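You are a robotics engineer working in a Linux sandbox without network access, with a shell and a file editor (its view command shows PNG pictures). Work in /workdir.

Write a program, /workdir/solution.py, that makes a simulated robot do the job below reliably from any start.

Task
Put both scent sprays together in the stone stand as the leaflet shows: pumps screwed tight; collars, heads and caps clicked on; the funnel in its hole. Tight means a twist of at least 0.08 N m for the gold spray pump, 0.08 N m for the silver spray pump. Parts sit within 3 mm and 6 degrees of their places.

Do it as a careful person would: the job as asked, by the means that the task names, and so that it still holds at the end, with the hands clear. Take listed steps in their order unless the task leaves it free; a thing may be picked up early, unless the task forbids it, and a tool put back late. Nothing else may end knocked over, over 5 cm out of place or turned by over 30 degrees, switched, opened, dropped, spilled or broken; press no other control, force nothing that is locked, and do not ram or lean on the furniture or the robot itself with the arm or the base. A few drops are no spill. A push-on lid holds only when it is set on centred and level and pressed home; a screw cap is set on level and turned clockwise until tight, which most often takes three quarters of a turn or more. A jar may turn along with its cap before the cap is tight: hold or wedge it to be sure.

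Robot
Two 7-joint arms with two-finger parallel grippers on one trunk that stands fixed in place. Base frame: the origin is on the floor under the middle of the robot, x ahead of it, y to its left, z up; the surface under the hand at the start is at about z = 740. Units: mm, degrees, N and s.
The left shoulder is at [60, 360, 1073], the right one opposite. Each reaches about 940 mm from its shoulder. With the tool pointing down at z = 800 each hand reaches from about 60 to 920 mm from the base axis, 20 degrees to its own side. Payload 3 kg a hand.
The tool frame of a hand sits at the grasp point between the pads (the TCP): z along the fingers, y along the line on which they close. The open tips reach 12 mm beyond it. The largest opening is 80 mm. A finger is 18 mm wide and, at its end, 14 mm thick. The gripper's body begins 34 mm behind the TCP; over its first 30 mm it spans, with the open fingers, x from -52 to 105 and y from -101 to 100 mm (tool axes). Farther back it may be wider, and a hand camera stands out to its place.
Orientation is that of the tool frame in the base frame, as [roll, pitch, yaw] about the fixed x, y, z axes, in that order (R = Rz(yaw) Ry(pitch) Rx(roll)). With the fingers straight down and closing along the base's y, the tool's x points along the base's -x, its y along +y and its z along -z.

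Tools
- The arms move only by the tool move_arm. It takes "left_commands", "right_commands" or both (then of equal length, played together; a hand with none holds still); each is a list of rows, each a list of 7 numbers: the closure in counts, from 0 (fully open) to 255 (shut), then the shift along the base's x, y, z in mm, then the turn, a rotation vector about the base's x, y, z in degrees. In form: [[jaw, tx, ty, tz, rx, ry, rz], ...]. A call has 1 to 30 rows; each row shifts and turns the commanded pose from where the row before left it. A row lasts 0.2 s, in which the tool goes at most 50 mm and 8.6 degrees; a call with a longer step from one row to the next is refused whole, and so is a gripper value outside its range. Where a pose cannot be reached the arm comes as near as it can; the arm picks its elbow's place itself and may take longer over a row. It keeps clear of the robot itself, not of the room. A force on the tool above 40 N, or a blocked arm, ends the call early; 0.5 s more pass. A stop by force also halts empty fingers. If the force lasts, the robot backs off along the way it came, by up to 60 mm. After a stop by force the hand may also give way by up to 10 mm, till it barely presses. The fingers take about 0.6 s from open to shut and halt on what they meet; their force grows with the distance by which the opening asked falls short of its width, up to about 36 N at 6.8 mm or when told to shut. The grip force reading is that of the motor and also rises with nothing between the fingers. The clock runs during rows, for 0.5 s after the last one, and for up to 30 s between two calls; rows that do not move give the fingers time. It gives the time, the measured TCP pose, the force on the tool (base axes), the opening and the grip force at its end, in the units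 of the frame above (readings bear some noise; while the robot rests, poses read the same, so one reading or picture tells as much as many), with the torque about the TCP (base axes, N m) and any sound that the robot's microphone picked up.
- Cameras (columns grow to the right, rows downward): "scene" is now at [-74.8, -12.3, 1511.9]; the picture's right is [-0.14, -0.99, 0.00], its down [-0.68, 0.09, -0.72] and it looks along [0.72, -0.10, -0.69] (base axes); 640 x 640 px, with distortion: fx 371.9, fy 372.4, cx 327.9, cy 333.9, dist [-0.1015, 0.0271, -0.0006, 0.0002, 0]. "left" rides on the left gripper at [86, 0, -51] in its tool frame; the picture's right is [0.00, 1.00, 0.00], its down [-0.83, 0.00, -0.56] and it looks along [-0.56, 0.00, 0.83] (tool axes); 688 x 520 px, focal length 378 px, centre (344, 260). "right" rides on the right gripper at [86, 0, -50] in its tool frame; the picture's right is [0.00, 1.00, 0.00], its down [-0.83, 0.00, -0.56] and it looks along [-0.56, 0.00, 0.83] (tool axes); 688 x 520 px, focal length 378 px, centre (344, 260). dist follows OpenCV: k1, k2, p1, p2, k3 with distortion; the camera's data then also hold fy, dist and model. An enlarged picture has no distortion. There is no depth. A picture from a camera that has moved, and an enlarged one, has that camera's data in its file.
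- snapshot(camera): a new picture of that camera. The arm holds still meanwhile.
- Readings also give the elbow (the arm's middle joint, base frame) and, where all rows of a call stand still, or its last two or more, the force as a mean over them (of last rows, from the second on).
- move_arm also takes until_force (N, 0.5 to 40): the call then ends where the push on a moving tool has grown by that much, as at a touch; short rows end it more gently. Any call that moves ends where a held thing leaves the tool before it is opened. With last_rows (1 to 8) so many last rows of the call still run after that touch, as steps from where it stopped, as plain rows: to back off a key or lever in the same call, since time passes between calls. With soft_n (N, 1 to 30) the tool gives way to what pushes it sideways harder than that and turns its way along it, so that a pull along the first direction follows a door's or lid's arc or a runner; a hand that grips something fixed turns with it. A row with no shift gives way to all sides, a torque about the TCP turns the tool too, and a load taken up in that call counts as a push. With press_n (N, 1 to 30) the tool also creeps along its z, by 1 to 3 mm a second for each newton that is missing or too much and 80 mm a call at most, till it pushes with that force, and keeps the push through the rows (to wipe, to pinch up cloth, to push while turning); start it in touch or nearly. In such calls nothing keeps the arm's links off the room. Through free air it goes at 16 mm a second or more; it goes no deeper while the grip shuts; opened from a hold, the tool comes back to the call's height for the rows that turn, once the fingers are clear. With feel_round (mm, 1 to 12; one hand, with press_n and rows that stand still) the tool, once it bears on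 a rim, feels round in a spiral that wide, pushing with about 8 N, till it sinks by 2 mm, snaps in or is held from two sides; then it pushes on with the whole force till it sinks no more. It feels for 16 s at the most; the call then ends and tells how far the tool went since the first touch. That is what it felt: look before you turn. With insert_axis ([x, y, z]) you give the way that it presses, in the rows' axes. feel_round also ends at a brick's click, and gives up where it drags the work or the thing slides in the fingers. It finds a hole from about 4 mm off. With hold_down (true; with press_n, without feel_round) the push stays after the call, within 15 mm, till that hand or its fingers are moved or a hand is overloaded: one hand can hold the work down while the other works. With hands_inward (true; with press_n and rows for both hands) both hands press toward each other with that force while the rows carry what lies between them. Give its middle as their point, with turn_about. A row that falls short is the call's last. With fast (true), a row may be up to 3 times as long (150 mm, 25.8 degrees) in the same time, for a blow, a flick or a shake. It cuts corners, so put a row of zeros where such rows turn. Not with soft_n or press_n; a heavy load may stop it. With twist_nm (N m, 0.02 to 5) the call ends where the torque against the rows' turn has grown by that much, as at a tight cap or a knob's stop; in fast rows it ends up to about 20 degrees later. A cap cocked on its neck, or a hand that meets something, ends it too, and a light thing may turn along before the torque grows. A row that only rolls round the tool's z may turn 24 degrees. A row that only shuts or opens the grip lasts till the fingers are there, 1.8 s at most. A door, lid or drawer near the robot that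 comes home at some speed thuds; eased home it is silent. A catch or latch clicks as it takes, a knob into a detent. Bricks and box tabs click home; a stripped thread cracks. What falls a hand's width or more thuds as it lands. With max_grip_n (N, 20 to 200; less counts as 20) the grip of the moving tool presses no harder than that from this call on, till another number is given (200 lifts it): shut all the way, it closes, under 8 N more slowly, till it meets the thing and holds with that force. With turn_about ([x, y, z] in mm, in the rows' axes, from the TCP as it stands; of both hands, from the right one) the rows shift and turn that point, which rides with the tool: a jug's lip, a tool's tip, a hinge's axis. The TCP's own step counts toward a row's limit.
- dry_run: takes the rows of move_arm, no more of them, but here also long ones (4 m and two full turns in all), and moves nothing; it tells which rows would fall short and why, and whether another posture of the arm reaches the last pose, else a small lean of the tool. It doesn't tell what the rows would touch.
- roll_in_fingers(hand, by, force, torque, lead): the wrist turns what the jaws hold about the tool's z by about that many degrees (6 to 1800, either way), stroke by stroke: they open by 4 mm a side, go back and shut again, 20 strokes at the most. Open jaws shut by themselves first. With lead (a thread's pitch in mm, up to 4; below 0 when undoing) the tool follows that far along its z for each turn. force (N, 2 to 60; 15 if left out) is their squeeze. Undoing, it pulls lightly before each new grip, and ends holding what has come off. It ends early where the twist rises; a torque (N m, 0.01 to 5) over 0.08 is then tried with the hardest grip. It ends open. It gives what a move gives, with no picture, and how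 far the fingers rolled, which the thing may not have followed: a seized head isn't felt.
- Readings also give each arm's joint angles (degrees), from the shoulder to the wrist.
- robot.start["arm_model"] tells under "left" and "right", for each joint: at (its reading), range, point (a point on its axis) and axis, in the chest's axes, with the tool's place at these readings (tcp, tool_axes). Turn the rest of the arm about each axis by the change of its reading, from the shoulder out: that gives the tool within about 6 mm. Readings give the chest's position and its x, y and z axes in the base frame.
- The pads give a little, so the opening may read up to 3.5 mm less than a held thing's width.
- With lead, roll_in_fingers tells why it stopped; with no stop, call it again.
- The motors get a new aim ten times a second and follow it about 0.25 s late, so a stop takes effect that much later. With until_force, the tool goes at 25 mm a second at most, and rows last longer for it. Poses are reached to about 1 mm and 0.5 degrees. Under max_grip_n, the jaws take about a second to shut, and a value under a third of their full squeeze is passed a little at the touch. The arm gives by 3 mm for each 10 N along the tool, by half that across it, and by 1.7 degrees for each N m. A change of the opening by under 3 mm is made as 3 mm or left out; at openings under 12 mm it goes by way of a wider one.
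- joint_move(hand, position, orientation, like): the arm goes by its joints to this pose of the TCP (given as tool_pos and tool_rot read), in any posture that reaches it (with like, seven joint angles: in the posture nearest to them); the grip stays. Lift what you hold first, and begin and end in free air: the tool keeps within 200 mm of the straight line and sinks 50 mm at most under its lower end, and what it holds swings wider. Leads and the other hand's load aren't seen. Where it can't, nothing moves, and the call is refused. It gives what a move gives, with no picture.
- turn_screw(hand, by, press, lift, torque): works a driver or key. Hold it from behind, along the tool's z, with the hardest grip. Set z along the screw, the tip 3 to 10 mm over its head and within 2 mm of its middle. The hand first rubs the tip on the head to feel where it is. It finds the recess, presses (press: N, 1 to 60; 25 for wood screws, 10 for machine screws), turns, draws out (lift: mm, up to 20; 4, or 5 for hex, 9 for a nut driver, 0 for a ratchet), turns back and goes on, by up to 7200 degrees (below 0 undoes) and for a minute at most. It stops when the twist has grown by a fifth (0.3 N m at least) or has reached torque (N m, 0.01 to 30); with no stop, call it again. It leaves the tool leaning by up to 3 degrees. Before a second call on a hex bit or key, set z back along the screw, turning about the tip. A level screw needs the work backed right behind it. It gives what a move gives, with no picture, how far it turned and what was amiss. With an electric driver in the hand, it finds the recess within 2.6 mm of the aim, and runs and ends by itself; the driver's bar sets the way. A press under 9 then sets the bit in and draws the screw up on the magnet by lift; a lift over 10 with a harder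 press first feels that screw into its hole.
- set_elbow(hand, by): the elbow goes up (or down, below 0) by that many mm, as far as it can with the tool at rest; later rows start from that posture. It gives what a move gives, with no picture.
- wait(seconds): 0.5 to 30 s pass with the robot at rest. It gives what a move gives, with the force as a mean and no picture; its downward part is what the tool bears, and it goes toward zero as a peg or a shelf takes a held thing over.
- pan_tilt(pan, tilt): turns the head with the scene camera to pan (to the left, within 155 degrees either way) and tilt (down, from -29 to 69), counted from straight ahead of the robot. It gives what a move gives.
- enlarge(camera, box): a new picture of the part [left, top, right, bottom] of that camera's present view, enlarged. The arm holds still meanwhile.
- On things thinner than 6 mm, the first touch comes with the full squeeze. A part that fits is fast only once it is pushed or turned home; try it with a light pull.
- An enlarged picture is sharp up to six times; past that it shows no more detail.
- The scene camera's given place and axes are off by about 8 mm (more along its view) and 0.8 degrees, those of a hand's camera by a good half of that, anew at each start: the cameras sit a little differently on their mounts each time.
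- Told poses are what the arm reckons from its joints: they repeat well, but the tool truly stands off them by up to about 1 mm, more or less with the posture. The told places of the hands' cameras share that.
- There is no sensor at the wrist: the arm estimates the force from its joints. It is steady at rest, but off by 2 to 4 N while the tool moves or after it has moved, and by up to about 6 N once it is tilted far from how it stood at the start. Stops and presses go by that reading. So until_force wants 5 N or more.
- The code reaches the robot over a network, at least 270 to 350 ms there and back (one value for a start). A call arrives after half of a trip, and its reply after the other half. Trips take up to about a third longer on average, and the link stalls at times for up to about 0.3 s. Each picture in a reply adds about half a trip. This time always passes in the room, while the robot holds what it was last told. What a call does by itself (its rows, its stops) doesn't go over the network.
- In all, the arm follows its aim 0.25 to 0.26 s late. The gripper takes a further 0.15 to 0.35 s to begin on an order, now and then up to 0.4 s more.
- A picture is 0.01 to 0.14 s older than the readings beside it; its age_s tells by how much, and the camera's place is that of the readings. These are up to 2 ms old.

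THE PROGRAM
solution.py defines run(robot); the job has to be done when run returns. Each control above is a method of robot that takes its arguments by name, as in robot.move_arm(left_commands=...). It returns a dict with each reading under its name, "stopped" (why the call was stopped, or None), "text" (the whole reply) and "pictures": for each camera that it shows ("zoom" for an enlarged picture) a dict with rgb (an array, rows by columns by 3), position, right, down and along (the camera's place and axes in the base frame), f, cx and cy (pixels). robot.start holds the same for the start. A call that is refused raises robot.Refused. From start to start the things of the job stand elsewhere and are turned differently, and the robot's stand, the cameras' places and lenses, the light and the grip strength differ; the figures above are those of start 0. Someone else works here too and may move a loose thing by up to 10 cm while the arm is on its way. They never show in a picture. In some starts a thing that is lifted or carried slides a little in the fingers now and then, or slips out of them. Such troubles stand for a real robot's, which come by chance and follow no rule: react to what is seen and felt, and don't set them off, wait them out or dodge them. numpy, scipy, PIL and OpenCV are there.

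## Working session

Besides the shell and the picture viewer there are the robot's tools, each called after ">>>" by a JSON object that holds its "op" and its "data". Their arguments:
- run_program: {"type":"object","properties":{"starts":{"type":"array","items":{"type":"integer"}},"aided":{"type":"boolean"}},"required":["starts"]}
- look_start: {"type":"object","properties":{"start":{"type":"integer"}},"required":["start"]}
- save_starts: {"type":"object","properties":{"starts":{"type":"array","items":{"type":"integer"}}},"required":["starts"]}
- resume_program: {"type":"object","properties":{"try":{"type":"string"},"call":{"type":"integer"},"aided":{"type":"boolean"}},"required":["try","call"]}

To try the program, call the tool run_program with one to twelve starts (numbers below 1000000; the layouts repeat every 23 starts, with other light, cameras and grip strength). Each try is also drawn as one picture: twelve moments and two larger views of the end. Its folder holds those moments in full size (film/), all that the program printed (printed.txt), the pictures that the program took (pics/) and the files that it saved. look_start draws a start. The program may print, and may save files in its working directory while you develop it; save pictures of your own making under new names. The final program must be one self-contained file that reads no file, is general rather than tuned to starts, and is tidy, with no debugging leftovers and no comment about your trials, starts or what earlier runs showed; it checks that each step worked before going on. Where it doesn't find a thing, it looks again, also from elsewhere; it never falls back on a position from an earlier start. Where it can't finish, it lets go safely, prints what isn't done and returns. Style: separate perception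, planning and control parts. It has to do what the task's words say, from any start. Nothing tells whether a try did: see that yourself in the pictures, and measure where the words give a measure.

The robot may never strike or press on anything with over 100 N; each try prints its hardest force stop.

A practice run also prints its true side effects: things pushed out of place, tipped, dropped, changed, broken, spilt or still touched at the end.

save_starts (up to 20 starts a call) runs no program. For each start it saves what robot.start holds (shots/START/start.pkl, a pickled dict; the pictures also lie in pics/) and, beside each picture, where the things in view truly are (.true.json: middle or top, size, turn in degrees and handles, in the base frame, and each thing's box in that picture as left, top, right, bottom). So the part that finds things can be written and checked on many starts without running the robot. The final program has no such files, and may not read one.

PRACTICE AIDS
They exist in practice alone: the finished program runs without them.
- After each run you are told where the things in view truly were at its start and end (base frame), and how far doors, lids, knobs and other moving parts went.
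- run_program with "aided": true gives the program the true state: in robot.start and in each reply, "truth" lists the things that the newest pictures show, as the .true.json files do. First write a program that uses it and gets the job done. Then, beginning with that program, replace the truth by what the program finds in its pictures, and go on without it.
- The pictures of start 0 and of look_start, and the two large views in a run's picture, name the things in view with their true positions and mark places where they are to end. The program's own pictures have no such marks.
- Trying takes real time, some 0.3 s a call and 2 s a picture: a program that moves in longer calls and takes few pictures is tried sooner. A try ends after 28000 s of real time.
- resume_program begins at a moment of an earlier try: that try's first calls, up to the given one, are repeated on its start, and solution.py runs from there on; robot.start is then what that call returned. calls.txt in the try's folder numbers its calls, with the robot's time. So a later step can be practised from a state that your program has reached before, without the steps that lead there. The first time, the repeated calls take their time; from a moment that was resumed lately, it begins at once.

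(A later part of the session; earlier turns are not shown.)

>>> {"op": "run_program", "data": {"starts": [3,14,20,106], "aided": true}}

```text
start 3: the program ran to its end; ended at 2264 s after 1280 calls; force stops 0; side effects: none; picture: runs/048_start3/film.png
truly, at the start (base frame, mm): stone stand middle [520.0, 100.0, 753.0], turned 31.0 degrees; pink flacon middle [591.0, 332.0, 777.0], turned 6.0 degrees; blue flacon middle [730.0, 351.0, 777.0], turned 168.0 degrees; little funnel middle [735.0, -225.0, 800.0], turned -90.0 degrees; gold spray pump middle [597.0, -111.0, 751.0], turned 27.0 degrees; gold collar middle [687.0, 69.0, 747.0], turned -34.0 degrees; gold spray head middle [758.0, 133.0, 748.0], turned -117.0 degrees; red flacon cap middle [666.0, -214.0, 758.0], turned 51.0 degrees; silver spray pump middle [456.0, -86.0, 751.0], turned 21.0 degrees; silver collar middle [494.0, 307.0, 747.0], turned -7.0 degrees; silver spray head middle [737.0, 7.0, 748.0], turned -38.0 degrees; blue flacon cap middle [670.0, -313.0, 758.0], turned 61.0 degrees; scent spray leaflet middle [939.0, 57.0, 873.0], turned -91.0 degrees
truly, at the end (base frame, mm): stone stand middle [520.0, 100.0, 753.0], turned 32.0 degrees; pink flacon middle [477.0, 73.0, 785.0], turned 32.0 degrees; blue flacon middle [536.0, 109.0, 785.0], turned 32.0 degrees; little funnel middle [580.0, 136.0, 768.0], turned 0.0 degrees; gold collar middle [477.0, 73.0, 818.0], turned -49.0 degrees; red flacon cap middle [477.0, 73.0, 833.0], turned 126.0 degrees; silver collar middle [536.0, 109.0, 818.0], turned -37.0 degrees; blue flacon cap middle [536.0, 109.0, 833.0], turned 105.0 degrees
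pink flacon: let fall
blue flacon: let fall
gold pump: let fall
silver pump: let fall
gold collar: let fall
silver collar: let fall
gold head: let fall
gold head: the gold head isn't where it was
gold head: it isn't on its seat
silver head: let fall
silver head: the silver head isn't where it was
silver head: the silver head isn't where it was
silver head: the silver head isn't where it was
silver head: the silver head isn't where it was
silver head: the silver head isn't where it was
silver head: it isn't on its seat
red cap: let fall
blue cap: let fall
funnel: let fall
Both sprays are put together.

start 14: the program ran to its end; ended at 2265 s after 1295 calls; force stops 0; side effects: none; picture: runs/048_start14/film.png
truly, at the start (base frame, mm): stone stand middle [633.0, 63.0, 753.0], turned -171.0 degrees; pink flacon middle [684.0, 333.0, 777.0], turned 98.0 degrees; blue flacon middle [910.0, 430.0, 777.0], turned 28.0 degrees; little funnel middle [785.0, -125.0, 800.0], turned -90.0 degrees; gold spray pump middle [808.0, 265.0, 751.0], turned 52.0 degrees; gold collar middle [592.0, 262.0, 747.0], turned -132.0 degrees; gold spray head middle [533.0, 268.0, 748.0], turned -129.0 degrees; red flacon cap middle [496.0, -14.0, 758.0], turned -73.0 degrees; silver spray pump middle [653.0, -75.0, 751.0], turned 93.0 degrees; silver collar middle [476.0, 356.0, 747.0], turned -125.0 degrees; silver spray head middle [688.0, -121.0, 748.0], turned -89.0 degrees; blue flacon cap middle [706.0, -40.0, 758.0], turned 48.0 degrees
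truly, at the end (base frame, mm): stone stand middle [633.0, 63.0, 753.0], turned -171.0 degrees; pink flacon middle [684.0, 71.0, 785.0], turned 98.0 degrees; blue flacon middle [615.0, 60.0, 785.0], turned 10.0 degrees; little funnel middle [785.0, -125.0, 800.0], turned -90.0 degrees; gold collar middle [684.0, 71.0, 818.0], turned -179.0 degrees; gold spray head middle [360.0, -81.0, 747.0], turned 0.0 degrees; red flacon cap middle [496.0, -14.0, 758.0], turned -73.0 degrees; silver collar middle [615.0, 60.0, 818.0], turned -170.0 degrees; blue flacon cap middle [706.0, -40.0, 758.0], turned 48.0 degrees
pink flacon: let fall
blue flacon: let fall
gold pump: let fall
gold pump: its seat isn't where it was
gold pump: the gold pump isn't where it was
silver pump: let fall
gold collar: let fall
silver collar: let fall
gold head: let fall
Not done: gold head, silver head, red cap, blue cap, funnel

start 20: the program ran to its end; ended at 2492 s after 1314 calls; force stops 0; side effects: none; picture: runs/048_start20/film.png
truly, at the start (base frame, mm): stone stand middle [611.0, -127.0, 753.0], turned 82.0 degrees; pink flacon middle [777.0, 183.0, 777.0], turned 147.0 degrees; blue flacon middle [866.0, 310.0, 777.0], turned -98.0 degrees; little funnel middle [735.0, -325.0, 800.0], turned -90.0 degrees; gold spray pump middle [783.0, 67.0, 751.0], turned 62.0 degrees; gold collar middle [685.0, 193.0, 747.0], turned -56.0 degrees; gold spray head middle [601.0, 193.0, 748.0], turned 137.0 degrees; red flacon cap middle [624.0, 32.0, 758.0], turned 4.0 degrees; silver spray pump middle [743.0, -3.0, 751.0], turned 5.0 degrees; silver collar middle [594.0, 333.0, 747.0], turned -157.0 degrees; silver spray head middle [720.0, -78.0, 748.0], turned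 -174.0 degrees; blue flacon cap middle [498.0, -110.0, 758.0], turned 171.0 degrees
truly, at the end (base frame, mm): stone stand middle [611.0, -127.0, 753.0], turned 82.0 degrees; pink flacon middle [604.0, -178.0, 785.0], turned 83.0 degrees; blue flacon middle [613.0, -108.0, 785.0], turned 81.0 degrees; little funnel middle [735.0, -325.0, 800.0], turned -90.0 degrees; gold spray pump middle [604.0, -178.0, 798.0], turned 140.0 degrees; gold collar middle [604.0, -178.0, 818.0], turned -54.0 degrees; gold spray head middle [608.0, -181.0, 841.0], turned 142.0 degrees; red flacon cap middle [624.0, 32.0, 758.0], turned 4.0 degrees; silver spray pump middle [613.0, -108.0, 798.0], turned -170.0 degrees; silver collar middle [613.0, -108.0, 818.0], turned -137.0 degrees; silver spray head middle [720.0, -78.0, 748.0], turned -174.0 degrees; blue flacon cap middle [498.0, -110.0, 758.0], turned 171.0 degrees
pink flacon: it slipped out of the fingers
pink flacon: let fall
blue flacon: let fall
gold pump: let fall
silver pump: let fall
silver pump: the fingers met something on the way down
silver pump: its seat isn't where it was
gold collar: let fall
silver collar: let fall
gold head: let fall
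gold head: the gold head isn't where it was
gold head: it isn't on its seat
gold head: the gold head isn't where it was
gold head: the gold head isn't where it was
gold head: it isn't on its seat
gold head: the gold head isn't where it was
gold head: it isn't on its seat
gold head: the gold head isn't where it was
gold head: the gold head isn't where it was
gold head: it isn't on its seat
gold head: the gold head isn't where it was
Not done: gold head, silver head, red cap, blue cap, funnel

start 106: the program ran to its end; ended at 554 s after 423 calls; force stops 0; side effects: none; picture: runs/048_start106/film.png
truly, at the start (base frame, mm): stone stand middle [633.0, 63.0, 753.0], turned -171.0 degrees; pink flacon middle [684.0, 333.0, 777.0], turned 98.0 degrees; blue flacon middle [910.0, 430.0, 777.0], turned 28.0 degrees; little funnel middle [785.0, -125.0, 800.0], turned -90.0 degrees; gold spray pump middle [808.0, 265.0, 751.0], turned 52.0 degrees; gold collar middle [592.0, 262.0, 747.0], turned -132.0 degrees; gold spray head middle [533.0, 268.0, 748.0], turned -129.0 degrees; red flacon cap middle [496.0, -14.0, 758.0], turned -73.0 degrees; silver spray pump middle [653.0, -75.0, 751.0], turned 93.0 degrees; silver collar middle [476.0, 356.0, 747.0], turned -125.0 degrees; silver spray head middle [688.0, -121.0, 748.0], turned -89.0 degrees; blue flacon cap middle [706.0, -40.0, 758.0], turned 48.0 degrees
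truly, at the end (base frame, mm): stone stand middle [633.0, 63.0, 753.0], turned -171.0 degrees; pink flacon middle [360.0, 24.0, 757.0], turned 0.0 degrees; blue flacon middle [419.0, 140.0, 777.0], turned -76.0 degrees; little funnel middle [785.0, -125.0, 800.0], turned -90.0 degrees; gold spray pump middle [808.0, 265.0, 751.0], turned 52.0 degrees; gold collar middle [514.0, 309.0, 747.0], turned 43.0 degrees; gold spray head middle [533.0, 268.0, 748.0], turned -129.0 degrees; red flacon cap middle [496.0, -14.0, 758.0], turned -73.0 degrees; silver spray pump middle [653.0, -75.0, 751.0], turned 93.0 degrees; silver collar middle [476.0, 356.0, 747.0], turned -125.0 degrees; silver spray head middle [688.0, -121.0, 748.0], turned -89.0 degrees; blue flacon cap middle [706.0, -40.0, 758.0], turned 48.0 degrees
pink flacon: it slipped out of the fingers
Not done: pink flacon, blue flacon, gold pump, silver pump, gold collar, silver collar, gold head, silver head, red cap, blue cap, funnel
```

```bash
cd /workdir && grep -n "^plan\|PRINT\|recog\|held\|####" runs/048_start106/log.txt | cut -c1-230 | sed -n 12,60p
```

```text
22: recog v16 ['red cap'] a1439 -> 0.74 red cap [493.8, -12.3, 739.9] lean 0.0 hd 1.0 T[496.0, -14.0] [740.0, 777.0] tilt0 
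23: recog v17 ['silver collar'] a659 -> 0.62 silver collar [474.8, 359.9, 740.0] lean 0.0 hd -0.1 T[476.0, 356.0] [740.0, 755.0] tilt0 
28: recog v20 ['blue flacon'] a2755 -> 0.68 blue flacon [911.0, 430.0, 739.9] lean 0.0 hd 28.0 T[910.0, 430.0] [740.0, 814.0] tilt0 
29:plan pink flacon: left seat slant 7.5 o[ 6.46  0.   52.08] c0.0 start [682.9 333.9 792.4 -82.2   7.5   0. ] end [683.2  71.8 800.1 -80.7   7.5   0. ] 
30:plan blue flacon: NONE (1.7s)
31:plan gold pump: left seat slant 52.5 o[44.78  0.   41.14] c0.9 start [ 793.2  246.2  755.7 -128.2  -37.7    0. ] end [683.2  76.8 825.8 -90.   52.5   0. ] (1.3s)
32:plan silver pump: right seat slant -60.0 o[-50.94   0.    38.76] c2.8 start [ 653.6 -102.3  758.4   92.8   30.3    0. ] end [607.1  64.1 828.7 150.  -60.    0. ] 
33:plan gold collar: left seat slant 0.0 o[ 0.    0.   19.25] c1.4 start [591.  262.  759.1 -60.   -0.    0. ] end [683.2  71.4 828.9 -75.   -0.    0. ] 
34:plan silver collar: left seat slant -7.5 o[-2.12  0.   19.11] c1.4 start [475.1 359.7 759.2 -30.   -7.5   0. ] end [614.2  59.7 828.8 -75.   -7.5   0. ] 
35:plan gold head: left seat slant 0.0 o[ 0.    0.   13.75] c0.7 start [531.9 267.9 753.6 -60.   -0.    0. ] end [683.2  71.4 840.4 -75.   -0.    0. ] 
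36:plan silver head: right seat slant 0.0 o[ 0.    0.   13.75] c0.7 start [ 687.5 -121.1  753.7   30.    -0.     0. ] end [614.1  60.1 840.4  75.    0.    0. ] 
37:plan red cap: left seat slant 0.0 o[ 0.    0.   29.75] c0.2 start [493.8 -12.3 769.7 -90.   -0.    0. ] end [683.2  71.4 843.4 -60.   -0.    0. ] 
38:plan blue cap: left seat slant 7.5 o[ 4.01  0.   33.49] c0.7 start [705.2 -39.8 773.6 -45.    7.5   0. ] end [613.9  60.4 847.3 -45.    7.5   0. ] (1.0s)
39:plan funnel: right seat slant -15.0 o[-5.97  0.   36.86] c0.9 start [ 780.  -122.8  819.6  165.   -15.     0. ] end [559.2  52.6 787.8 165.  -15.    0. ] (2.4s)
42:plan blue flacon: left away slant 30.0 o[0. 0. 3.] c0.0 start [909.7 430.8 776.5 -30.   30.    0. ] end [ 421.1  141.1  776.6 -135.    30.     0. ] (1.1s)
44: recog v22 ['blue flacon'] a3199 -> 0.70 blue flacon [910.1, 428.5, 739.9] lean 0.0 hd 27.9 T[910.0, 430.0] [740.0, 814.0] tilt0 
65:plan pink flacon: left seat slant 7.5 o[ 6.46  0.   52.08] c0.0 start [682.9 333.9 792.4 -82.2   7.5   0. ] end [683.2  71.8 800.1 -80.7   7.5   0. ] 
67: recog v26 ['pink flacon'] a3308 -> 0.70 pink flacon [683.7, 332.3, 739.9] lean 0.0 hd 8.0 T[684.0, 333.0] [740.0, 814.0] tilt0 
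78:plan pink flacon: left seat slant 7.1 o[ 6.24 -0.   51.19] c0.0 start None end [683.2  71.6 799.2 -80.8   7.1   0. ] 
80:  [148] move l 7x j255 [0.2, -260.3, -0.0, -0.1, 0.2, 1.4]  -> [683.8, 152.8, 834.1] F[-0.1, -0.2, -0.3] w0.0 q[7, 36, 12, 105, 0, 36, -65] STOP  the held thing left the tool 
81:PRINT pink flacon: it slipped out of the fingers
86: recog v31 ['pink flacon'] a3181 -> 0.77 pink flacon [642.1, 233.0, 756.3] lean 89.1 hd 110.6 T[630.0, 267.0] [740.0, 774.0] tilt90 
91: recog v36 ['gold collar'] a1048 -> 0.75 gold collar [514.3, 308.5, 739.8] lean 0.0 hd -0.4 T[514.0, 309.0] [740.0, 755.0] tilt0 
93:plan pink flacon: left stopover slant -97.5 o[-49.08   0.    -3.46] c0.0 start [624.8 278.9 760.  -69.4  -8.4   0. ] end [360.   35.1 759.9 -90.   -7.5   0. ] (1.5s)
96: recog v38 ['pink flacon'] a2903 -> 0.70 pink flacon [642.4, 231.6, 757.3] lean 90.9 hd 109.8 T[630.0, 267.0] [740.0, 774.0] tilt90 
116:plan pink flacon: left stopover slant -97.5 o[-49.08   0.    -3.46] c0.0 start [360.6  34.4 759.9 -89.6  -6.9   0. ] end [360.   35.1 759.9 -90.   -7.5   0. ] (1.3s)
119: recog v43 ['pink flacon'] a2889 -> 0.70 pink flacon [361.1, -14.0, 757.4] lean 91.0 hd 90.5 T[361.0, 23.0] [740.0, 774.0] tilt90 
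138:plan pink flacon: left stopover slant -97.5 o[-49.08   0.    -3.46] c0.0 start [360.4  34.2 760.2 -89.6  -6.8   0. ] end [360.   35.1 759.9 -90.   -7.5   0. ] (1.4s)
141: recog v48 ['pink flacon'] a2886 -> 0.71 pink flacon [360.8, -13.1, 757.4] lean 91.0 hd 90.3 T[361.0, 24.0] [740.0, 774.0] tilt90 
158:plan pink flacon: left stopover slant -97.5 o[-49.08   0.    -3.46] c0.0 start [360.7  33.6 759.7 -90.1  -6.1   0. ] end [360.   35.1 759.9 -90.   -7.5   0. ] (1.5s)
161: recog v52 ['pink flacon'] a2884 -> 0.72 pink flacon [361.0, -14.4, 757.3] lean 90.9 hd 90.4 T[361.0, 23.0] [740.0, 774.0] tilt90 
178:plan pink flacon: left stopover slant -97.5 o[-49.08   0.    -3.46] c0.0 start [360.5  34.1 759.7 -90.3  -6.1   0. ] end [360.   35.1 759.9 -90.   -7.5   0. ] (1.7s)
181: recog v56 ['pink flacon'] a2880 -> 0.71 pink flacon [360.4, -13.4, 757.4] lean 91.1 hd 90.1 T[360.0, 24.0] [740.0, 774.0] tilt90 
200:plan pink flacon: left stopover slant -97.5 o[-49.08   0.    -3.46] c0.0 start [360.   34.  760.3 -90.1  -6.7   0. ] end [360.   35.1 759.9 -90.   -7.5   0. ] (1.4s)
203: recog v61 ['pink flacon'] a2884 -> 0.71 pink flacon [359.8, -12.9, 757.3] lean 91.0 hd 89.8 T[360.0, 24.0] [740.0, 774.0] tilt90 
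222:plan pink flacon: left stopover slant -97.5 o[-49.08   0.    -3.46] c0.0 start [359.7  34.6 760.3 -90.   -6.9   0. ] end [360.   35.1 759.9 -90.   -7.5   0. ] (1.3s)
225: recog v66 ['pink flacon'] a2899 -> 0.71 pink flacon [360.2, -14.4, 757.4] lean 90.9 hd 89.9 T[360.0, 23.0] [740.0, 774.0] tilt90 
242:plan pink flacon: left stopover slant -97.5 o[-49.08   0.    -3.46] c0.0 start [360.3  34.2 759.8 -90.8  -6.5   0. ] end [360.   35.1 759.9 -90.   -7.5   0. ] (1.4s)
245: recog v70 ['pink flacon'] a2887 -> 0.72 pink flacon [359.9, -14.0, 757.5] lean 91.0 hd 89.8 T[360.0, 23.0] [740.0, 774.0] tilt90 
264:plan pink flacon: left stopover slant -97.5 o[-49.08   0.    -3.46] c0.0 start [360.4  33.9 760.  -90.   -6.7   0. ] end [360.   35.1 759.9 -90.   -7.5   0. ] (1.3s)
267: recog v75 ['pink flacon'] a2878 -> 0.72 pink flacon [360.3, -14.2, 757.4] lean 91.1 hd 89.9 T[360.0, 23.0] [740.0, 774.0] tilt90 
286:plan pink flacon: left stopover slant -97.5 o[-49.08   0.    -3.46] c0.0 start [360.7  33.9 761.2 -90.8  -7.6   0. ] end [360.   35.1 759.9 -90.   -7.5   0. ] (1.4s)
289: recog v80 ['pink flacon'] a2896 -> 0.71 pink flacon [360.2, -14.7, 757.4] lean 91.0 hd 89.7 T[360.0, 23.0] [740.0, 774.0] tilt90 
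308:plan pink flacon: left stopover slant -97.5 o[-49.08   0.    -3.46] c0.0 start [360.2  33.8 760.6 -90.4  -7.1   0. ] end [360.   35.1 759.9 -90.   -7.5   0. ] (1.3s)
311: recog v85 ['pink flacon'] a2883 -> 0.71 pink flacon [359.7, -15.0, 757.5] lean 91.1 hd 89.8 T[360.0, 22.0] [740.0, 774.0] tilt90 
328:plan pink flacon: left stopover slant -97.5 o[-49.08   0.    -3.46] c0.0 start [360.1  34.7 759.9 -90.5  -6.3   0. ] end [360.   35.1 759.9 -90.   -7.5   0. ] (1.2s)
331: recog v89 ['pink flacon'] a2882 -> 0.71 pink flacon [360.2, -12.9, 757.4] lean 91.0 hd 89.9 T[360.0, 24.0] [740.0, 774.0] tilt90 
348:plan pink flacon: left stopover slant -97.5 o[-49.08   0.    -3.46] c0.0 start [360.3  35.  760.1 -90.9  -6.6   0. ] end [360.   35.1 759.9 -90.   -7.5   0. ] (1.3s)
351: recog v93 ['pink flacon'] a2882 -> 0.72 pink flacon [359.8, -13.1, 757.4] lean 91.1 hd 89.9 T[360.0, 24.0] [740.0, 774.0] tilt90 
```

```bash
cd /workdir && grep -n "^plan\|PRINT\|recog\|held\|####" runs/048_start14/log.txt | cut -c1-230 | grep -A22 "DROPPED gold head"
```

```text
744:#### DROPPED gold head 38 T[565.0, 125.0] [737.0, 757.0] tilt90
745:PRINT gold head: let fall
750: recog v293 ['gold head'] a279 -> 0.79 gold head [571.5, 119.6, 747.0] lean 90.2 hd 137.8 T[565.0, 125.0] [737.0, 757.0] tilt90 
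752:plan gold head: left stopover slant -90.0 o[-10.75   0.     8.5 ] c2.1 start [563.6 126.9 755.4 -42.2   0.2   0. ] end [360.  -78.2 755.6 -90.    0.    0. ] (2.8s)
755: recog v295 ['gold head'] a243 -> 0.71 gold head [570.2, 120.6, 746.4] lean 89.5 hd 137.6 T[565.0, 125.0] [737.0, 757.0] tilt90 
772:plan gold head: left stopover slant -90.0 o[-7.   0.   8.5] c1.4 start [360.9 -82.9 755.  -89.7   1.1   0. ] end [360.  -82.  755.6 -90.    0.    0. ] (1.7s)
775: recog v299 ['gold head'] a243 -> 0.74 gold head [361.1, -89.2, 746.3] lean 91.5 hd 91.1 T[361.0, -82.0] [737.0, 757.0] tilt91 
792:plan gold head: left stopover slant -90.0 o[-7.   0.   8.5] c1.4 start [360.1 -82.4 754.5 -89.9   0.1   0. ] end [360.  -82.  755.6 -90.    0.    0. ] (1.8s)
795: recog v303 ['gold head'] a244 -> 0.74 gold head [360.2, -89.3, 745.8] lean 90.4 hd 89.9 T[360.0, -81.0] [737.0, 757.0] tilt90 
812:plan gold head: left stopover slant -90.0 o[-7.   0.   8.5] c1.4 start [359.7 -81.4 754.1 -90.   -0.    0. ] end [360.  -82.  755.6 -90.    0.    0. ] (1.8s)
815: recog v307 ['gold head'] a244 -> 0.74 gold head [359.4, -88.3, 745.5] lean 90.4 hd 90.3 T[360.0, -80.0] [737.0, 757.0] tilt90 
832:plan gold head: left stopover slant -90.0 o[-7.   0.   8.5] c1.4 start [360.4 -81.8 754.5 -89.7  -0.1   0. ] end [360.  -82.  755.6 -90.    0.    0. ] (1.7s)
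835: recog v311 ['gold head'] a242 -> 0.74 gold head [360.6, -87.4, 746.6] lean 90.4 hd 89.5 T[361.0, -80.0] [737.0, 757.0] tilt90 
852:plan gold head: left stopover slant -90.0 o[-7.   0.   8.5] c1.4 start [360.1 -82.3 754.5 -90.   -0.    0. ] end [360.  -82.  755.6 -90.    0.    0. ] (1.7s)
855: recog v315 ['gold head'] a243 -> 0.74 gold head [360.2, -89.5, 745.8] lean 90.5 hd 90.2 T[360.0, -81.0] [737.0, 757.0] tilt90 
872:plan gold head: left stopover slant -90.0 o[-7.   0.   8.5] c1.4 start [359.5 -81.6 754.1 -90.   -0.2   0. ] end [360.  -82.  755.6 -90.    0.    0. ] (1.7s)
875: recog v319 ['gold head'] a243 -> 0.73 gold head [359.5, -88.2, 745.4] lean 90.4 hd 90.4 T[360.0, -80.0] [737.0, 757.0] tilt90 
892:plan gold head: left stopover slant -90.0 o[-7.   0.   8.5] c1.4 start [360.3 -81.9 754.3 -89.5   0.3   0. ] end [360.  -82.  755.6 -90.    0.    0. ] (1.7s)
895: recog v323 ['gold head'] a244 -> 0.73 gold head [360.1, -88.8, 745.7] lean 90.5 hd 89.6 T[360.0, -81.0] [737.0, 757.0] tilt90 
912:plan gold head: left stopover slant -90.0 o[-7.   0.   8.5] c1.4 start [359.4 -82.  754.5 -89.5  -0.4   0. ] end [360.  -82.  755.6 -90.    0.    0. ] (1.8s)
915: recog v327 ['gold head'] a243 -> 0.73 gold head [359.5, -88.5, 745.7] lean 90.4 hd 90.7 T[359.0, -81.0] [737.0, 757.0] tilt90 
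936:plan gold head: left stopover slant -90.0 o[-7.   0.   8.5] c1.4 start [360.4 -81.4 754.5 -90.3   0.5   0. ] end [360.  -82.  755.6 -90.    0.    0. ] (1.8s)
939: recog v333 ['gold head'] a243 -> 0.74 gold head [360.1, -87.9, 745.8] lean 90.5 hd 89.5 T[360.0, -80.0] [737.0, 757.0] tilt90 
```

```bash
cd /workdir && cat src/30_plan.py
```

```text
# =============================================================================
# 3. Planning
# =============================================================================
# Six numbers give a hand's pose: x, y, z, yaw, tilt and bank. At yaw 0 the camera is on the robot's
# side; a tilt over 0 lowers the camera. The bank is the slope of the line on which the fingers close.

DOWN = np.diag([-1.0, 1.0, -1.0])
YAWS = np.arange(0.0, 360.0, 15.0)
FINGER_SKIN, PALM_SKIN = skin(FINGER.pieces, 4.5), skin(HAND_BODY, 11)
BALL = 62 * np.vstack([ring(0.7, -0.7, 8), ring(0.97, -0.25, 12), -UP])
EYE = np.array([86.0, 0.0, -51.0])
REST, REST_JOINTS = np.array([380.0, 520, 1050, 10, 0, 0]), [-27, -33, 0, 154, 0, 59, -17]


class Setback(Exception):
    """A step didn't go as planned; the job goes on from what is seen next."""


def hand_axes(yaw, tilt, bank=0.0):
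    angles = np.stack(np.broadcast_arrays(-tilt, bank, yaw), axis=-1)
    return Rotation.from_euler("yxz", angles, degrees=True).as_matrix() @ DOWN


def hand_pose(spec):
    return pose(spec[:3], hand_axes(*spec[3:]))


def raised(spec, by):
    return spec + (0, 0, by, 0, 0, 0)


def unbanked(spec):
    return spec * (1, 1, 1, 1, 1, 0)


def difference(specs, other):
    change = specs - other
    change[..., 3:] = wrapped(change[..., 3:])
    return change


class Reach:
    """What an arm can reach, roughly. Only a dry run tells for sure."""

    def __init__(self, side):
        self.sign = 1 if side == "left" else -1
        self.shoulder = np.array([60.0, 360.0 * self.sign, 1073.0])
        self.rest = self.on_side(REST)

    def on_side(self, spec):
        """A pose given for the left hand, mirrored for the right one."""
        return self.unwound(spec * (1, self.sign, 1, self.sign, 1, self.sign))

    def twist(self, specs):
        """How far the last joint is from the middle of its range."""
        bearing = np.degrees(np.arctan2(specs[..., 1] - self.shoulder[1], specs[..., 0] - self.shoulder[0]))
        return wrapped(specs[..., 3] - bearing + 45 * self.sign), bearing - 45 * self.sign

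    def unwound(self, specs):
        """The same poses, with yaws between which the last joint can turn."""
        specs = np.array(specs, float)
        specs[..., 3] = sum(self.twist(specs))
        return specs

    def joints(self, specs):
        """The places of the hand's root and of the wrist."""
        along = hand_axes(*specs.T[3:])[:, :, 2]
        root = specs[:, :3] - 207 * along
        inward = self.shoulder - root
        inward -= along * (inward * along).sum(axis=1, keepdims=True)
        return root, root + 88 * inward / np.linalg.norm(inward, axis=1, keepdims=True)

    def effort(self, specs):
        """A cost that grows as the arm nears the end of its reach, of a joint's range or a straight wrist."""
        span = self.joints(specs)[1] - self.shoulder
        stretch, twist = np.linalg.norm(span, axis=1), np.abs(self.twist(specs)[0])
        outward = span[:, :2] / np.linalg.norm(span[:, :2], axis=1, keepdims=True)
        along = hand_axes(*specs.T[3:])[:, :, 2]
        forearm_dip = 12 + np.degrees(np.arccos(np.minimum((393 ** 2 + stretch ** 2 - 327 ** 2) / (786 * stretch), 1))
                                      - np.arcsin(span[:, 2] / stretch))
        bend = np.degrees(np.arctan2(-along[:, 2], (along[:, :2] * outward).sum(axis=1))) - forearm_dip
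        cost = twist / 300 + sum(np.maximum(excess, 0) ** 2
                                 for excess in ((stretch - 560) / 90, (twist - 90) / 45, (20 - bend) / 12))
        return np.where((stretch < 712) & (stretch > 300) & (twist < 152) & (bend > -15), cost, np.inf)

    def underside(self, specs):
        """Points on the underside of the wrist and the forearm."""
        root, wrist = self.joints(specs)
        centres = [(2 * root + specs[:, :3]) / 3 + (0, 0, 12), root, wrist]
        centres += [wrist + share * (self.shoulder - wrist) for share in (0.1, 0.2)]
        return np.concatenate([centre[:, None] + BALL for centre in centres], axis=1)


class Relief:
    """The height of the things over each point of the table, with margins of three widths round them."""

    CELL, ORIGIN, CELLS = 2.0, np.array([150.0, -800.0]), (520, 800)

    def __init__(self, things, exact=()):
        heights, exact_heights = self.heights(things), self.heights(exact)
        self.tight, self.safe, self.roomy = (
            np.maximum(cv2.dilate(heights, cv2.getStructuringElement(cv2.MORPH_ELLIPSE, (cells, cells))), exact_heights)
            for cells in (3, 7, 17))

    def heights(self, things):
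        heights = np.full(self.CELLS, TABLE, np.float32)
        for piece, place in [(piece, thing.pose) for thing in things for piece in thing.shape.pieces]:
            corners = self.cells(apply(place, piece.corners))
            cells = grid(*[np.arange(max(low - 1, 0), min(high + 2, count))
                           for low, high, count in zip(corners.min(axis=0), corners.max(axis=0), self.CELLS)])
            normals = piece.planes[:, :3] @ place[:3, :3].T
            outside = (self.ORIGIN + (cells + 0.5) * self.CELL - place[:2, 3]) @ normals[:, :2].T + piece.planes[:, 3]
            outside -= np.linalg.norm(normals[:, :2], axis=1)
            upward = normals[:, 2] > -1e-3
            limits = place[2, 3] - outside / np.where(upward, np.maximum(normals[:, 2], 1e-3), normals[:, 2])
            top, bottom = limits[:, upward].min(axis=1), limits[:, ~upward].max(axis=1)
            index = tuple(cells[top > bottom].astype(int).T)
            highest = apply(place, piece.corners)[:, 2].max()
            heights[index] = np.maximum(heights[index], np.minimum(top[top > bottom], highest))
        return heights

    def cells(self, points):
        return np.clip(((points[..., :2] - self.ORIGIN) / self.CELL).astype(int), 0, np.array(self.CELLS) - 1)

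    def gap(self, points, heights):
        """How high the lowest of each set of points is over one of the three maps."""
        cells = self.cells(points)
        return (points[..., 2] - heights[cells[..., 0], cells[..., 1]]).min(axis=-1)

    def room_at(self, points):
        """How far the points are from the nearest thing, seen from above."""
        room = self.CELL * cv2.distanceTransform((self.tight <= TABLE).astype(np.uint8), cv2.DIST_L2, 3)
        return room[tuple(self.cells(points).T)]

    def free_places(self, count):
        """Places on the table that are far from all things and lie between the arms."""
        places = grid(np.arange(360, 740, 20), spaced(340, 20))
        rooms = self.room_at(places)
        merit = np.where(rooms > 60, np.minimum(rooms, 130) - np.linalg.norm(places - (500, 0), axis=1) / 5, -np.inf)
        chosen = []
        while len(chosen) < count and np.isfinite(merit.max()):
            chosen.append(places[merit.argmax()])
            merit[np.linalg.norm(places - chosen[-1], axis=1) < 90] = -np.inf
        return chosen


def in_room(specs, points):
    """Points of the tool frame, in the room, for each of several hand poses."""
    return points @ hand_axes(*specs.T[3:]).swapaxes(1, 2) + specs[:, None, :3]


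def finger_skins(opening):
    return np.vstack([apply(place, FINGER_SKIN) for place in finger_poses(opening)])


@dataclass
class Grip:
    """How a part lies in the hand."""
    origin: np.ndarray  # the part's origin in the tool frame
    slant: float        # the hand's tilt when the part is upright
    width: float
    cost: float = 0.0
    spin: float = 0.0   # how far a square part is turned against the hand
    rough: bool = False     # round the part's hub, whichever way it lies

    @classmethod
    def of_held(cls, part, width):
        axis, side = part.offset[:3, 2], part.offset[:3, 1]
        slant = math.degrees(math.atan2(-axis[0], -axis[2]))
        spin = heading(turn([0, -slant, 0]) @ DOWN @ side) if part.kind.period else 0
        return cls(part.offset[:3, 3], slant, width, spin=wrapped(spin, 90))

    def specs(self, facings):
        """The hand's poses that put the part as the facings say."""
        yaw, tilt = facings[:, 3] - self.spin, wrapped(self.slant - facings[:, 4])
        return np.column_stack([facings[:, :3] - hand_axes(yaw, tilt) @ self.origin, yaw, tilt, facings[:, 5]])


def facings_of(kind, place, yaws=YAWS):
    """The ways for a hand to face a part, in rows of: its origin, the yaw, its lean that way, the bank, a cost."""
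    axis = place[:3, 2]
    if 20 < lean_of(place) < 160:
        yaws = heading(axis) + np.array([0.0, 180.0])
    elif kind.period:
        yaws = heading(place[:3, 0]) + np.arange(0.0, 360.0, kind.period)
    leans = np.degrees(np.arctan2(axis[0] * np.cos(np.radians(yaws)) + axis[1] * np.sin(np.radians(yaws)), axis[2]))
    return np.column_stack([np.tile(place[:3, 3], (len(yaws), 1)), yaws, leans, np.zeros((len(yaws), 2))])


def banked(facings):
    """The same facings for a hand that may lean sideways, to get into a nook. The part tips as it is gripped."""
    return np.vstack([facings + (0, 0, 0, 0, 0, bank, abs(bank) / 6) for bank in spaced(18, 6)])


def facing_near(kind, place, yaw):
    facings = facings_of(kind, place, np.array([yaw]))
    return facings[[np.abs(wrapped(facings[:, 3] - yaw)).argmin()]]


@functools.cache
def grips_of(kind):
    """All grips in which the pads bear well on a part and nothing else of the hand touches it."""
    grips, surface = [], skin(kind.shape.pieces, 3.5)
    for (low, high, width), slant in itertools.product(kind.zones, spaced(172.5, 7.5)):
        axes = turn([0, -slant, 0]) @ DOWN
        pads = grid((0, 3, -3, 5.5, -5.5), [0], np.arange(low - 4.25, high + 8, max(1.5, (high - low) / 8)))
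        origins = PAD_MIDDLE * UP - pads @ axes
        line = (np.linspace(low, high, 40)[:, None] * UP) @ axes + origins[:, None] - PAD_MIDDLE * UP
        borne = (np.abs(line).max(axis=2) < PAD_HALF - 0.7).mean(axis=1) * (high - low)
        best = min(high - low, 2 * PAD_HALF - 1.4)
        for pad, origin, length in zip(pads, origins, borne):
            points = surface @ axes + origin
            at_finger = np.column_stack([points[:, 0], np.abs(points[:, 1]) - width / 2 - 2.4, points[:, 2]])
            if (length > 0.5 * best and all(piece.distance(at_finger).min() > 1.8 for piece in FINGER.pieces)
                    and all(piece.distance(points).min() > 4 for piece in HAND_BODY)):
                cost = 3 * max(1 - length / best, 0) + abs(pad[0]) / 4 + abs(pad[2] - high + PAD_HALF) / 40
                grips.append(Grip(origin, slant, width, cost + 3 * (high - low < 6)))
    return grips


def pinches_of(part, step):
    """Rough grips round a part's hub and the facings for them, some degrees apart, where no proper grip has room."""
    width = 1.4 * part.kind.zones[0][2]
    grips = [Grip(PAD_MIDDLE * UP - lift * UP @ hand_axes(0, tilt), tilt, width, lift / 3, rough=True)
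             for tilt in spaced(45, step) for lift in (0, 2.5, 5)]
    surface = apply(part.pose, skin(part.shape.pieces, 2)) - part.hub
    facings = []
    for yaw in np.arange(0, 360, step):
        points = surface @ turn([0, 0, yaw])
        across = 2 * np.abs(points[np.abs(points[:, 0]) < PAD_HALF + 1, 1]).max()
        endwise = (part.pose[:3, 2] @ turn([0, 0, yaw]))[1] ** 2    # a finger would slip into an open end
        facings += [[*part.hub, yaw, 0, 0, 8 * across / width + 12 * endwise - 5]] * int(across < width)
    return grips, np.reshape(facings, (-1, 7))


@dataclass
class Move:
    """One way to take a part somewhere. 'start' is None if it is held already, 'end' if it stays."""
    arm: object
    grip: Grip
    start: np.ndarray
    end: np.ndarray
    aim: str    # "seat", "stopover", "away" in a rough grip, or "out" of a nook

    def grip_pose(self, part):
        """The hand's pose for this grip, with the part where it was last seen."""
        yaw, _, bank = self.start[3:]
        facing = [*part.hub, yaw, 0] if self.grip.rough else facing_near(part.kind, part.pose, yaw)[0, :5]
        return self.grip.specs(np.array([[*facing, bank]]))[0]


ASIDE = ("stopover", "away")
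ANYWHERE = ("seat", *ASIDE)


class Planner:
    SPREAD, LET_GO, CLEARANCE = 15.0, 9.0, 16.0

    def __init__(self, world, arms):
        self.world, self.arms = world, arms
        self.shunned = {arm: [] for arm in arms}    # poses from which a step has failed

    def relief(self, part=None):
        """The things in the way of a hand that works on a part. Its own flacon needs no margin."""
        others = [item for item in self.world.known() if item is not part]
        own = self.world.with_riders(part.base) if part and part.base.base else []
        return Relief([item for item in others if item not in own], [item for item in others if item in own])

    def crowding(self, relief, specs, opening, target, spare):
        """The cost of hand poses that are near to things, or from which a target can't be seen."""
        cost = np.full(len(specs), np.inf)
        fingers = in_room(specs, finger_skins(opening + 2 * spare))
        free = np.flatnonzero(relief.gap(fingers, relief.tight) > 1.2 + spare)
        palm = in_room(specs[free], PALM_SKIN)
        near = np.minimum(relief.gap(fingers[free], relief.roomy), relief.gap(palm, relief.roomy) - 8) < 0
        eyes = in_room(specs[free], EYE[None])
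        sight = eyes + np.linspace(0, 0.9, 21)[:, None] * (target[free, None] - eyes)
        cost[free] = near + 1.5 * sum(relief.gap(line, relief.tight) < 0 for line in (sight, sight[:, :16]))
        cost[free[relief.gap(palm, relief.safe) < 2 + spare]] = np.inf
        return cost

    def cheapest_pose(self, relief, grip, facings, opening, focus, barred, spare=0.0):
        """For each arm, the cost of its best pose with this grip, and that pose."""
        specs = grip.specs(facings)
        usable = np.abs(specs[:, 4]) < 63
        specs, facings = specs[usable], facings[usable]
        best = {arm: (np.inf, None) for arm in barred}
        if not len(specs):
            return best
        costs = facings[:, 6] + (specs[:, 4] / 30) ** 2
        costs += self.crowding(relief, specs, opening, facings[:, :3] + focus * UP, spare)
        for arm in barred:
            total = costs + arm.reach.effort(specs) + np.linalg.norm(arm.reach.unwound(specs) - arm.spec, axis=1) / 1500
            total[relief.gap(arm.reach.underside(specs), relief.roomy) < 0] = np.inf
            for spec, cost in [(spec, np.inf) for spec in barred[arm]] + [(spec, 2) for spec in self.shunned[arm]]:
                total[(np.abs(difference(specs, spec)) < (30, 30, 30, 20, 10, 5)).all(axis=1)] += cost
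            best[arm] = total.min(), arm.reach.unwound(specs[total.argmin()])
        return best

    def cheapest_move(self, part, aim, grips, starts, ends, barred):
        """The best of these grips, from one of the first facings to one of the second.

        'barred' holds the arms to choose from, each with the poses that it is known not to reach.
        """
        kind, relief = part.kind, self.relief(part)
        sides = [facings for facings in (starts, ends) if facings is not None]

        def bound(grip):
            return grip.cost + sum((f[:, 6] + (wrapped(grip.slant - f[:, 4]) / 30) ** 2).min() for f in sides)

        best_cost, best = 30.0, None
        for grip in sorted(grips, key=bound):
            if bound(grip) + 0.5 > best_cost:
                break
            picks = places = {arm: (0.0, None) for arm in barred}
            if starts is not None:
                picks = self.cheapest_pose(relief, grip, starts, grip.width + self.SPREAD, kind.hub, barred)
            if ends is not None and min(cost for cost, _ in picks.values()) < np.inf:
                places = self.cheapest_pose(relief, grip, ends, grip.width + self.LET_GO, kind.entry, barred,
                                            spare=-1.0 if starts is None else 1.0)
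            for arm in barred:
                cost = grip.cost + picks[arm][0] + places[arm][0]
                if cost < best_cost:
                    best_cost, best = cost, Move(arm, grip, picks[arm][1], places[arm][1], aim)
        return best

    def stopovers(self, part):
        """Facings for a part at free places, from which it gets to its seat more easily."""
        kind, rows = part.kind, []
        seat_arms = [arm for arm in self.arms if math.dist(arm.reach.shoulder[:2], part.goal[:2, 3]) < 790] or self.arms
        leans = {lean: lean / 30 for lean in kind.leans if lean != 180}
        leans.update({105: 5.0, 20: 2.0} if 0 in leans else {105: 5.0})
        for place, (lean, cost) in itertools.product(self.relief(part).free_places(4), leans.items()):
            if lean < max(lean_of(part.pose), min(leans)) + 20:
                for yaw in YAWS:
                    next_grip = np.array([[*place, TABLE + 20, *((yaw, -min(lean, 45)) if lean > 20 else (0, 0)), 0]])
                    onward = min(arm.reach.effort(next_grip)[0] for arm in seat_arms)
                    origin = resting(kind, place, TABLE, yaw, lean)[:3, 3]
                    rows += [[*origin, yaw, lean, 0, cost + onward], [*origin, yaw + 180, -lean, 0, cost + onward]]
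        rows = np.array(rows).reshape(-1, 7)
        return rows[np.isfinite(rows[:, 6])]

    def options(self, part):
        """What may be done with a part, best first: the aim, the grips, and the facings to start and end with."""
        kind, held = part.kind, part.carrier in self.arms
        grips = [Grip.of_held(part, part.carrier.opening + 1)] if held else grips_of(kind)
        starts = None if held else facings_of(kind, part.pose)
        if part.carrier is part.base and kind.fastening == "screw":
            # The hand turns about the part's axis, and its tips stay clear of the flacon all the way down.
            grips = [grip for grip in grips if grip.slant == 0 and abs(grip.origin[0]) < 0.1]
            starts = facings_of(kind, part.goal @ pose(-3 * UP))
        if part.carrier is part.base:
            yield "seat", grips, starts, None
            return
        yield "seat", grips, starts, facings_of(kind, part.goal @ pose(kind.landing * UP))
        stopovers = self.stopovers(part)
        yield "stopover", grips, starts, stopovers
        if not held:
            height, places = part.hub[2] - part.bottom + TABLE, self.relief(part).free_places(4)
            ends = np.array([[*place, height, yaw, 0, 0, 0] for place in places for yaw in YAWS])
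            yield "away", *pinches_of(part, 15), ends
            yield "out", grips, banked(starts), stopovers
            pinches, starts = pinches_of(part, 7.5)
            yield "out", pinches, banked(starts), ends

    def lookouts_at(self, position):
        """The arm that gets to a position most easily, and two poses there that look down from different sides."""
        specs = grid(*np.reshape(position, (3, 1)), YAWS, (0, 15, 30), [0])
        costs = {arm: arm.reach.effort(specs) + (specs[:, 4] / 30) ** 2 for arm in self.arms}
        arm = min(costs, key=lambda arm: costs[arm].min())
        if np.isinf(costs[arm].min()):
            raise Setback("a place to look at is out of reach")
        first = specs[costs[arm].argmin()]
        apart = np.minimum(np.abs(difference(specs, first)[:, 3]), 75)
        return arm, first, specs[(costs[arm] - apart / 8).argmin()]

    def boxed_in(self):
        """The parts that can't be gripped properly any more once the steps before them are done."""
        future, found = Planner(World(), self.arms), []
        for item, twin in zip(self.world.items, future.world.items):
            twin.offset = item.pose if item.known else None
        for part, twin in zip(self.world.parts, future.world.parts):
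            if twin.known and twin.base.known and not future.plan(twin, ("seat", "stopover")):
                found.append(part)
            twin.carrier, twin.offset = twin.base, pose(twin.seat)
        return found

    def hindrance(self, part):
        """The nearest loose part beside this one that can be moved aside, or None. A tall one hinders from afar."""
        gaps = {other: math.dist(other.hub[:2], part.hub[:2]) for other in self.world.loose() if other is not part}
        near = [other for other in gaps if gaps[other] < (130 if other.top > part.hub[2] + 25 else 60)]
        movable = (other for other in sorted(near, key=gaps.get) if other.base.known and self.plan(other, ASIDE))
        return next(movable, None)

    def drag(self, part):
        """A move in which the shut fingertips, set on a low part, draw it into the open; or None."""
        relief, corners = self.relief(part), apply(part.pose, part.shape.corners)
        if part.carrier is not None or part.top - part.bottom > 45:
            return None
        facings = grid(*corners[corners[:, 2] > part.top - 0.8].mean(axis=0)[:, None], YAWS, [0], [0], [0])
        shifts, barred = ring(40, 0, 24), {arm: [] for arm in self.arms}
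        shift = shifts[(relief.room_at(part.hub + shifts) + relief.room_at(part.hub + shifts / 3)).argmax()]
        options = [(cost + abs(x) / 4, Move(arm, grip, spec, spec + (*shift, 0, 0, 0), "away"))
                   for x in spaced(6, 3) for grip in [Grip(np.array([x, 0, FINGER_END]), 0, 0)]
                   for arm, (cost, spec) in self.cheapest_pose(relief, grip, facings, 0, 0, barred).items()
                   if cost < np.inf]
        return min(options, key=lambda option: option[0])[1] if options else None

    def plan(self, part, aims):
        """The next move for a part, or None."""
        barred = {arm: [] for arm in ([part.carrier] if part.carrier in self.arms else self.arms)}
        for aim, grips, starts, ends in self.options(part):
            possible = aim in aims and all(facings is None or len(facings) for facings in (starts, ends))
            for _ in range(25 * possible):
                move = self.cheapest_move(part, aim, grips, starts, ends, barred)
                if move is None:
                    break
                out_of_reach = self.first_out_of_reach(part, move)
                if out_of_reach is None:
                    return move
                barred[move.arm].append(out_of_reach)
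        return None

    def first_out_of_reach(self, part, move):
        """Tries a move in a dry run. Gives its start or its end, if the arm wouldn't get there."""
        arm, way = move.arm, [move.arm.spec]
        other = next(one for one in self.arms if one is not arm)
        load = apply(part.offset, part.shape.corners) if part.carrier is arm else None
        for spec, hover in ((move.start, 55), (move.end, part.kind.free + 14)):
            if spec is not None:
                leeway = (0, 0, 0, 0, math.copysign(3, spec[4]), 0)
                way += [*self.route(arm, way[-1], raised(spec, hover), part, load), spec + leeway, spec]
                if not arm.can_follow(way[1:], other):
                    return spec
                load = apply(inverse(hand_pose(spec)) @ part.pose, part.shape.corners) if spec is move.start else None
        return None

    def route(self, arm, start, goal, part=None, load=None):
        """A way through free air for a hand that may carry a part (as points in the tool frame): up and across."""
        relief = Relief([item for item in self.world.known() if load is None or item is not part])
        goal = arm.reach.unwound(goal)
        specs = np.linspace(start, goal, 2 + int(np.linalg.norm((goal - start) * (1, 1, 0, 2, 2, 2)) / 10))
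        specs[:, 2] = TABLE
        points = np.vstack([finger_skins(arm.opening), finger_skins(45), PALM_SKIN,
                            finger_skins(80) if load is None else load])
        # What is missing may stand anywhere.
        heights = np.maximum(relief.roomy, TABLE + TALLEST * (not all(item.known for item in self.world.parts)))
        level = TABLE + self.CLEARANCE - min(relief.gap(in_room(specs, points), heights).min(),
                                             relief.gap(arm.reach.underside(specs), heights).min())
        return [raised(spec, max(level - spec[2], 0)) for spec in (start, goal)]
```

```bash
cd /workdir && cat tmp/mc2.py; ls tmp/*.py; grep -n "^plan\|PRINT\|recog\| any \|seated\|####\|search_for" runs/048_start20/log.txt | cut -c1-210 | grep -A32 "DROPPED gold head"
```

```text
from mc import *
RR=pickle.load(open('/workdir/tmp/mc.pkl','rb'))
cases=[r for r in RR if r[3] in('NONE','drag','neighbour')]
cases.append((8,9,np.array([793,-12])-LAY[8]['blue cap'][:2,3],'NONE100','blue cap',(793,-12)))
for n,k,s,v,name,at in cases:
    j,W,p=state(n,k,s); t=time.time(); w,m=verdict(j,p)
    print(n,name,at,v,'->',w,(m.arm.side,m.start.round(0)) if m else '',f'{time.time()-t:.0f}s',flush=True)
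tmp/a.py
tmp/b.py
tmp/ba.py
tmp/c.py
tmp/cal.py
tmp/col.py
tmp/d1.py
tmp/d10.py
tmp/d11.py
tmp/d12.py
tmp/d13.py
tmp/d14.py
tmp/d15.py
tmp/d2.py
tmp/d3.py
tmp/d4.py
tmp/d5.py
tmp/d6.py
tmp/d7.py
tmp/d8.py
tmp/d9.py
tmp/dims.py
tmp/e1.py
tmp/e2.py
tmp/e3.py
tmp/e4.py
tmp/e5.py
tmp/e6.py
tmp/fg.py
tmp/fg2.py
tmp/fg_L.py
tmp/final_candidate_1.py
tmp/final_candidate_2.py
tmp/final_candidate_3.py
tmp/heap.py
tmp/ins.py
tmp/lf.py
tmp/lib_old.py
tmp/mc.py
tmp/mc2.py
tmp/mc3.py
tmp/mc4.py
tmp/pl.py
tmp/rank.py
tmp/rank2.py
tmp/rec.py
tmp/rec2.py
tmp/rk.py
tmp/rk2.py
tmp/seat106.py
tmp/t1.py
tmp/t93.py
tmp/verify.py
tmp/ways.py
tmp/why.py
720:#### DROPPED gold head 36 T[608.0, -181.0] [830.0, 852.0] tilt40
721:PRINT gold head: let fall
724: recog v241 ['gold head'] a242 -> 0.42 gold head [675.4, -185.7, 747.1] lean 90.1 hd 60.3 T[608.0, -181.0] [830.0, 852.0] tilt40 
726:plan gold head: right away slant 0.0 o[0. 0. 8.] c1.7 start [ 679.9 -177.9  755.1  150.     0.     0. ] end [460.   40.  755.1  90.    0.    0. ] (2.9s)
728:PRINT gold head: the gold head isn't where it was
731: recog v244 ['gold head'] a235 -> 0.48 gold head [674.1, -185.1, 747.1] lean 90.2 hd 58.0 T[608.0, -181.0] [830.0, 852.0] tilt40 
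732:== search_for gold head
735: any v246 gold head at [ 679. -178.  747.] -> 0.00 [664.5, -191.7, 756.4] lean 89.8 hd 176.6 hub [ 656. -191.  756.] T[608.0, -181.0] [830.0, 852.0] tilt40 (5.8s)
738: any v248 silver head at [720. -77. 749.] -> 0.65 [720.0, -77.9, 739.9] lean 1.4 hd -0.9 hub [720. -78. 749.] T[720.0, -78.0] [740.0, 756.0] tilt0 (6.2s)
739: any v248 gold head at [720. -77. 749.] -> 0.00 [721.2, -78.0, 739.0] lean 4.8 hd 120.3 hub [721. -78. 748.] T[608.0, -181.0] [830.0, 852.0] tilt40 (6.2s)
742: any v250 funnel at [ 735. -325.  812.] -> 0.90 [734.5, -324.6, 780.7] lean 1.7 hd -1.8 hub [ 735. -324.  812.] T[735.0, -325.0] [782.0, 818.0] tilt0 (7.0s)
743: any v250 gold head at [ 735. -325.  812.] -> 0.00 [733.3, -326.0, 813.1] lean 71.2 hd 78.9 hub [ 735. -318.  816.] T[608.0, -181.0] [830.0, 852.0] tilt40 (6.5s)
746: any v252 blue cap at [ 499. -109.  760.] -> 0.80 [498.4, -109.5, 739.8] lean 0.3 hd -2.0 hub [ 498. -109.  761.] T[498.0, -110.0] [740.0, 777.0] tilt0 (3.6s)
747: any v252 gold head at [ 499. -109.  760.] -> 0.00 [499.5, -109.1, 767.8] lean 77.6 hd 26.9 hub [ 507. -105.  770.] T[608.0, -181.0] [830.0, 852.0] tilt40 (6.3s)
752: seated gold head v253 s0.28 False  T[608.0, -181.0] [830.0, 852.0] tilt40 
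753:PRINT gold head: it isn't on its seat
755: recog v255 ['stone stand'] a11695 -> 0.62 stone stand [611.3, -126.9, 740.2] lean 0.0 hd 81.8 T[611.0, -127.0] [740.0, 766.0] tilt0 (5.8s)
761: recog v260 ['gold head'] a321 -> 0.35 gold head [635.9, -280.8, 747.0] lean 89.5 hd -133.3 T[608.0, -181.0] [830.0, 852.0] tilt40 
777: recog v270 ['gold head'] a450 -> 0.27 gold head [607.5, -587.3, 746.9] lean 89.8 hd 98.7 T[608.0, -181.0] [830.0, 852.0] tilt40 
778:== search_for gold head
782: recog v272 ['gold head'] a220 -> 0.45 gold head [674.4, -185.0, 747.1] lean 90.0 hd 59.4 T[608.0, -181.0] [830.0, 852.0] tilt40 
784:plan gold head: right away slant 0.0 o[0. 0. 8.] c1.7 start [ 678.9 -177.3  755.1  150.     0.     0. ] end [460.   40.  755.1  90.    0.    0. ] (3.0s)
786:PRINT gold head: the gold head isn't where it was
789: recog v275 ['gold head'] a240 -> 0.46 gold head [674.6, -185.3, 747.1] lean 90.4 hd 56.8 T[608.0, -181.0] [830.0, 852.0] tilt40 
791:plan gold head: right away slant 0.0 o[0. 0. 8.] c1.7 start [ 679.5 -177.8  755.1  150.     0.     0. ] end [460.   40.  755.1  90.    0.    0. ] (3.2s)
793:PRINT gold head: the gold head isn't where it was
796: recog v278 ['gold head'] a232 -> 0.46 gold head [674.3, -186.1, 747.1] lean 90.4 hd 60.9 T[608.0, -181.0] [830.0, 852.0] tilt40 
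797:== search_for gold head
800: any v280 gold head at [ 679. -178.  747.] -> 0.00 [663.7, -193.6, 759.1] lean 90.2 hd 173.9 hub [ 655. -193.  759.] T[608.0, -181.0] [830.0, 852.0] tilt40 (6.5s)
803: any v282 silver head at [720. -78. 749.] -> 0.67 [720.1, -77.3, 740.0] lean 0.5 hd -0.4 hub [720. -77. 749.] T[720.0, -78.0] [740.0, 756.0] tilt0 (6.6s)
804: any v282 gold head at [720. -78. 749.] -> 0.00 [720.2, -77.3, 739.9] lean 0.5 hd 1.8 hub [720. -77. 749.] T[608.0, -181.0] [830.0, 852.0] tilt40 (6.6s)
807: any v284 funnel at [ 735. -324.  812.] -> 0.91 [734.8, -324.5, 781.1] lean 1.7 hd -1.0 hub [ 736. -325.  812.] T[735.0, -325.0] [782.0, 818.0] tilt0 (6.8s)
808: any v284 gold head at [ 735. -324.  812.] -> 0.00 [734.1, -326.8, 813.4] lean 71.0 hd 84.0 hub [ 735. -318.  816.] T[608.0, -181.0] [830.0, 852.0] tilt40 (6.6s)
```

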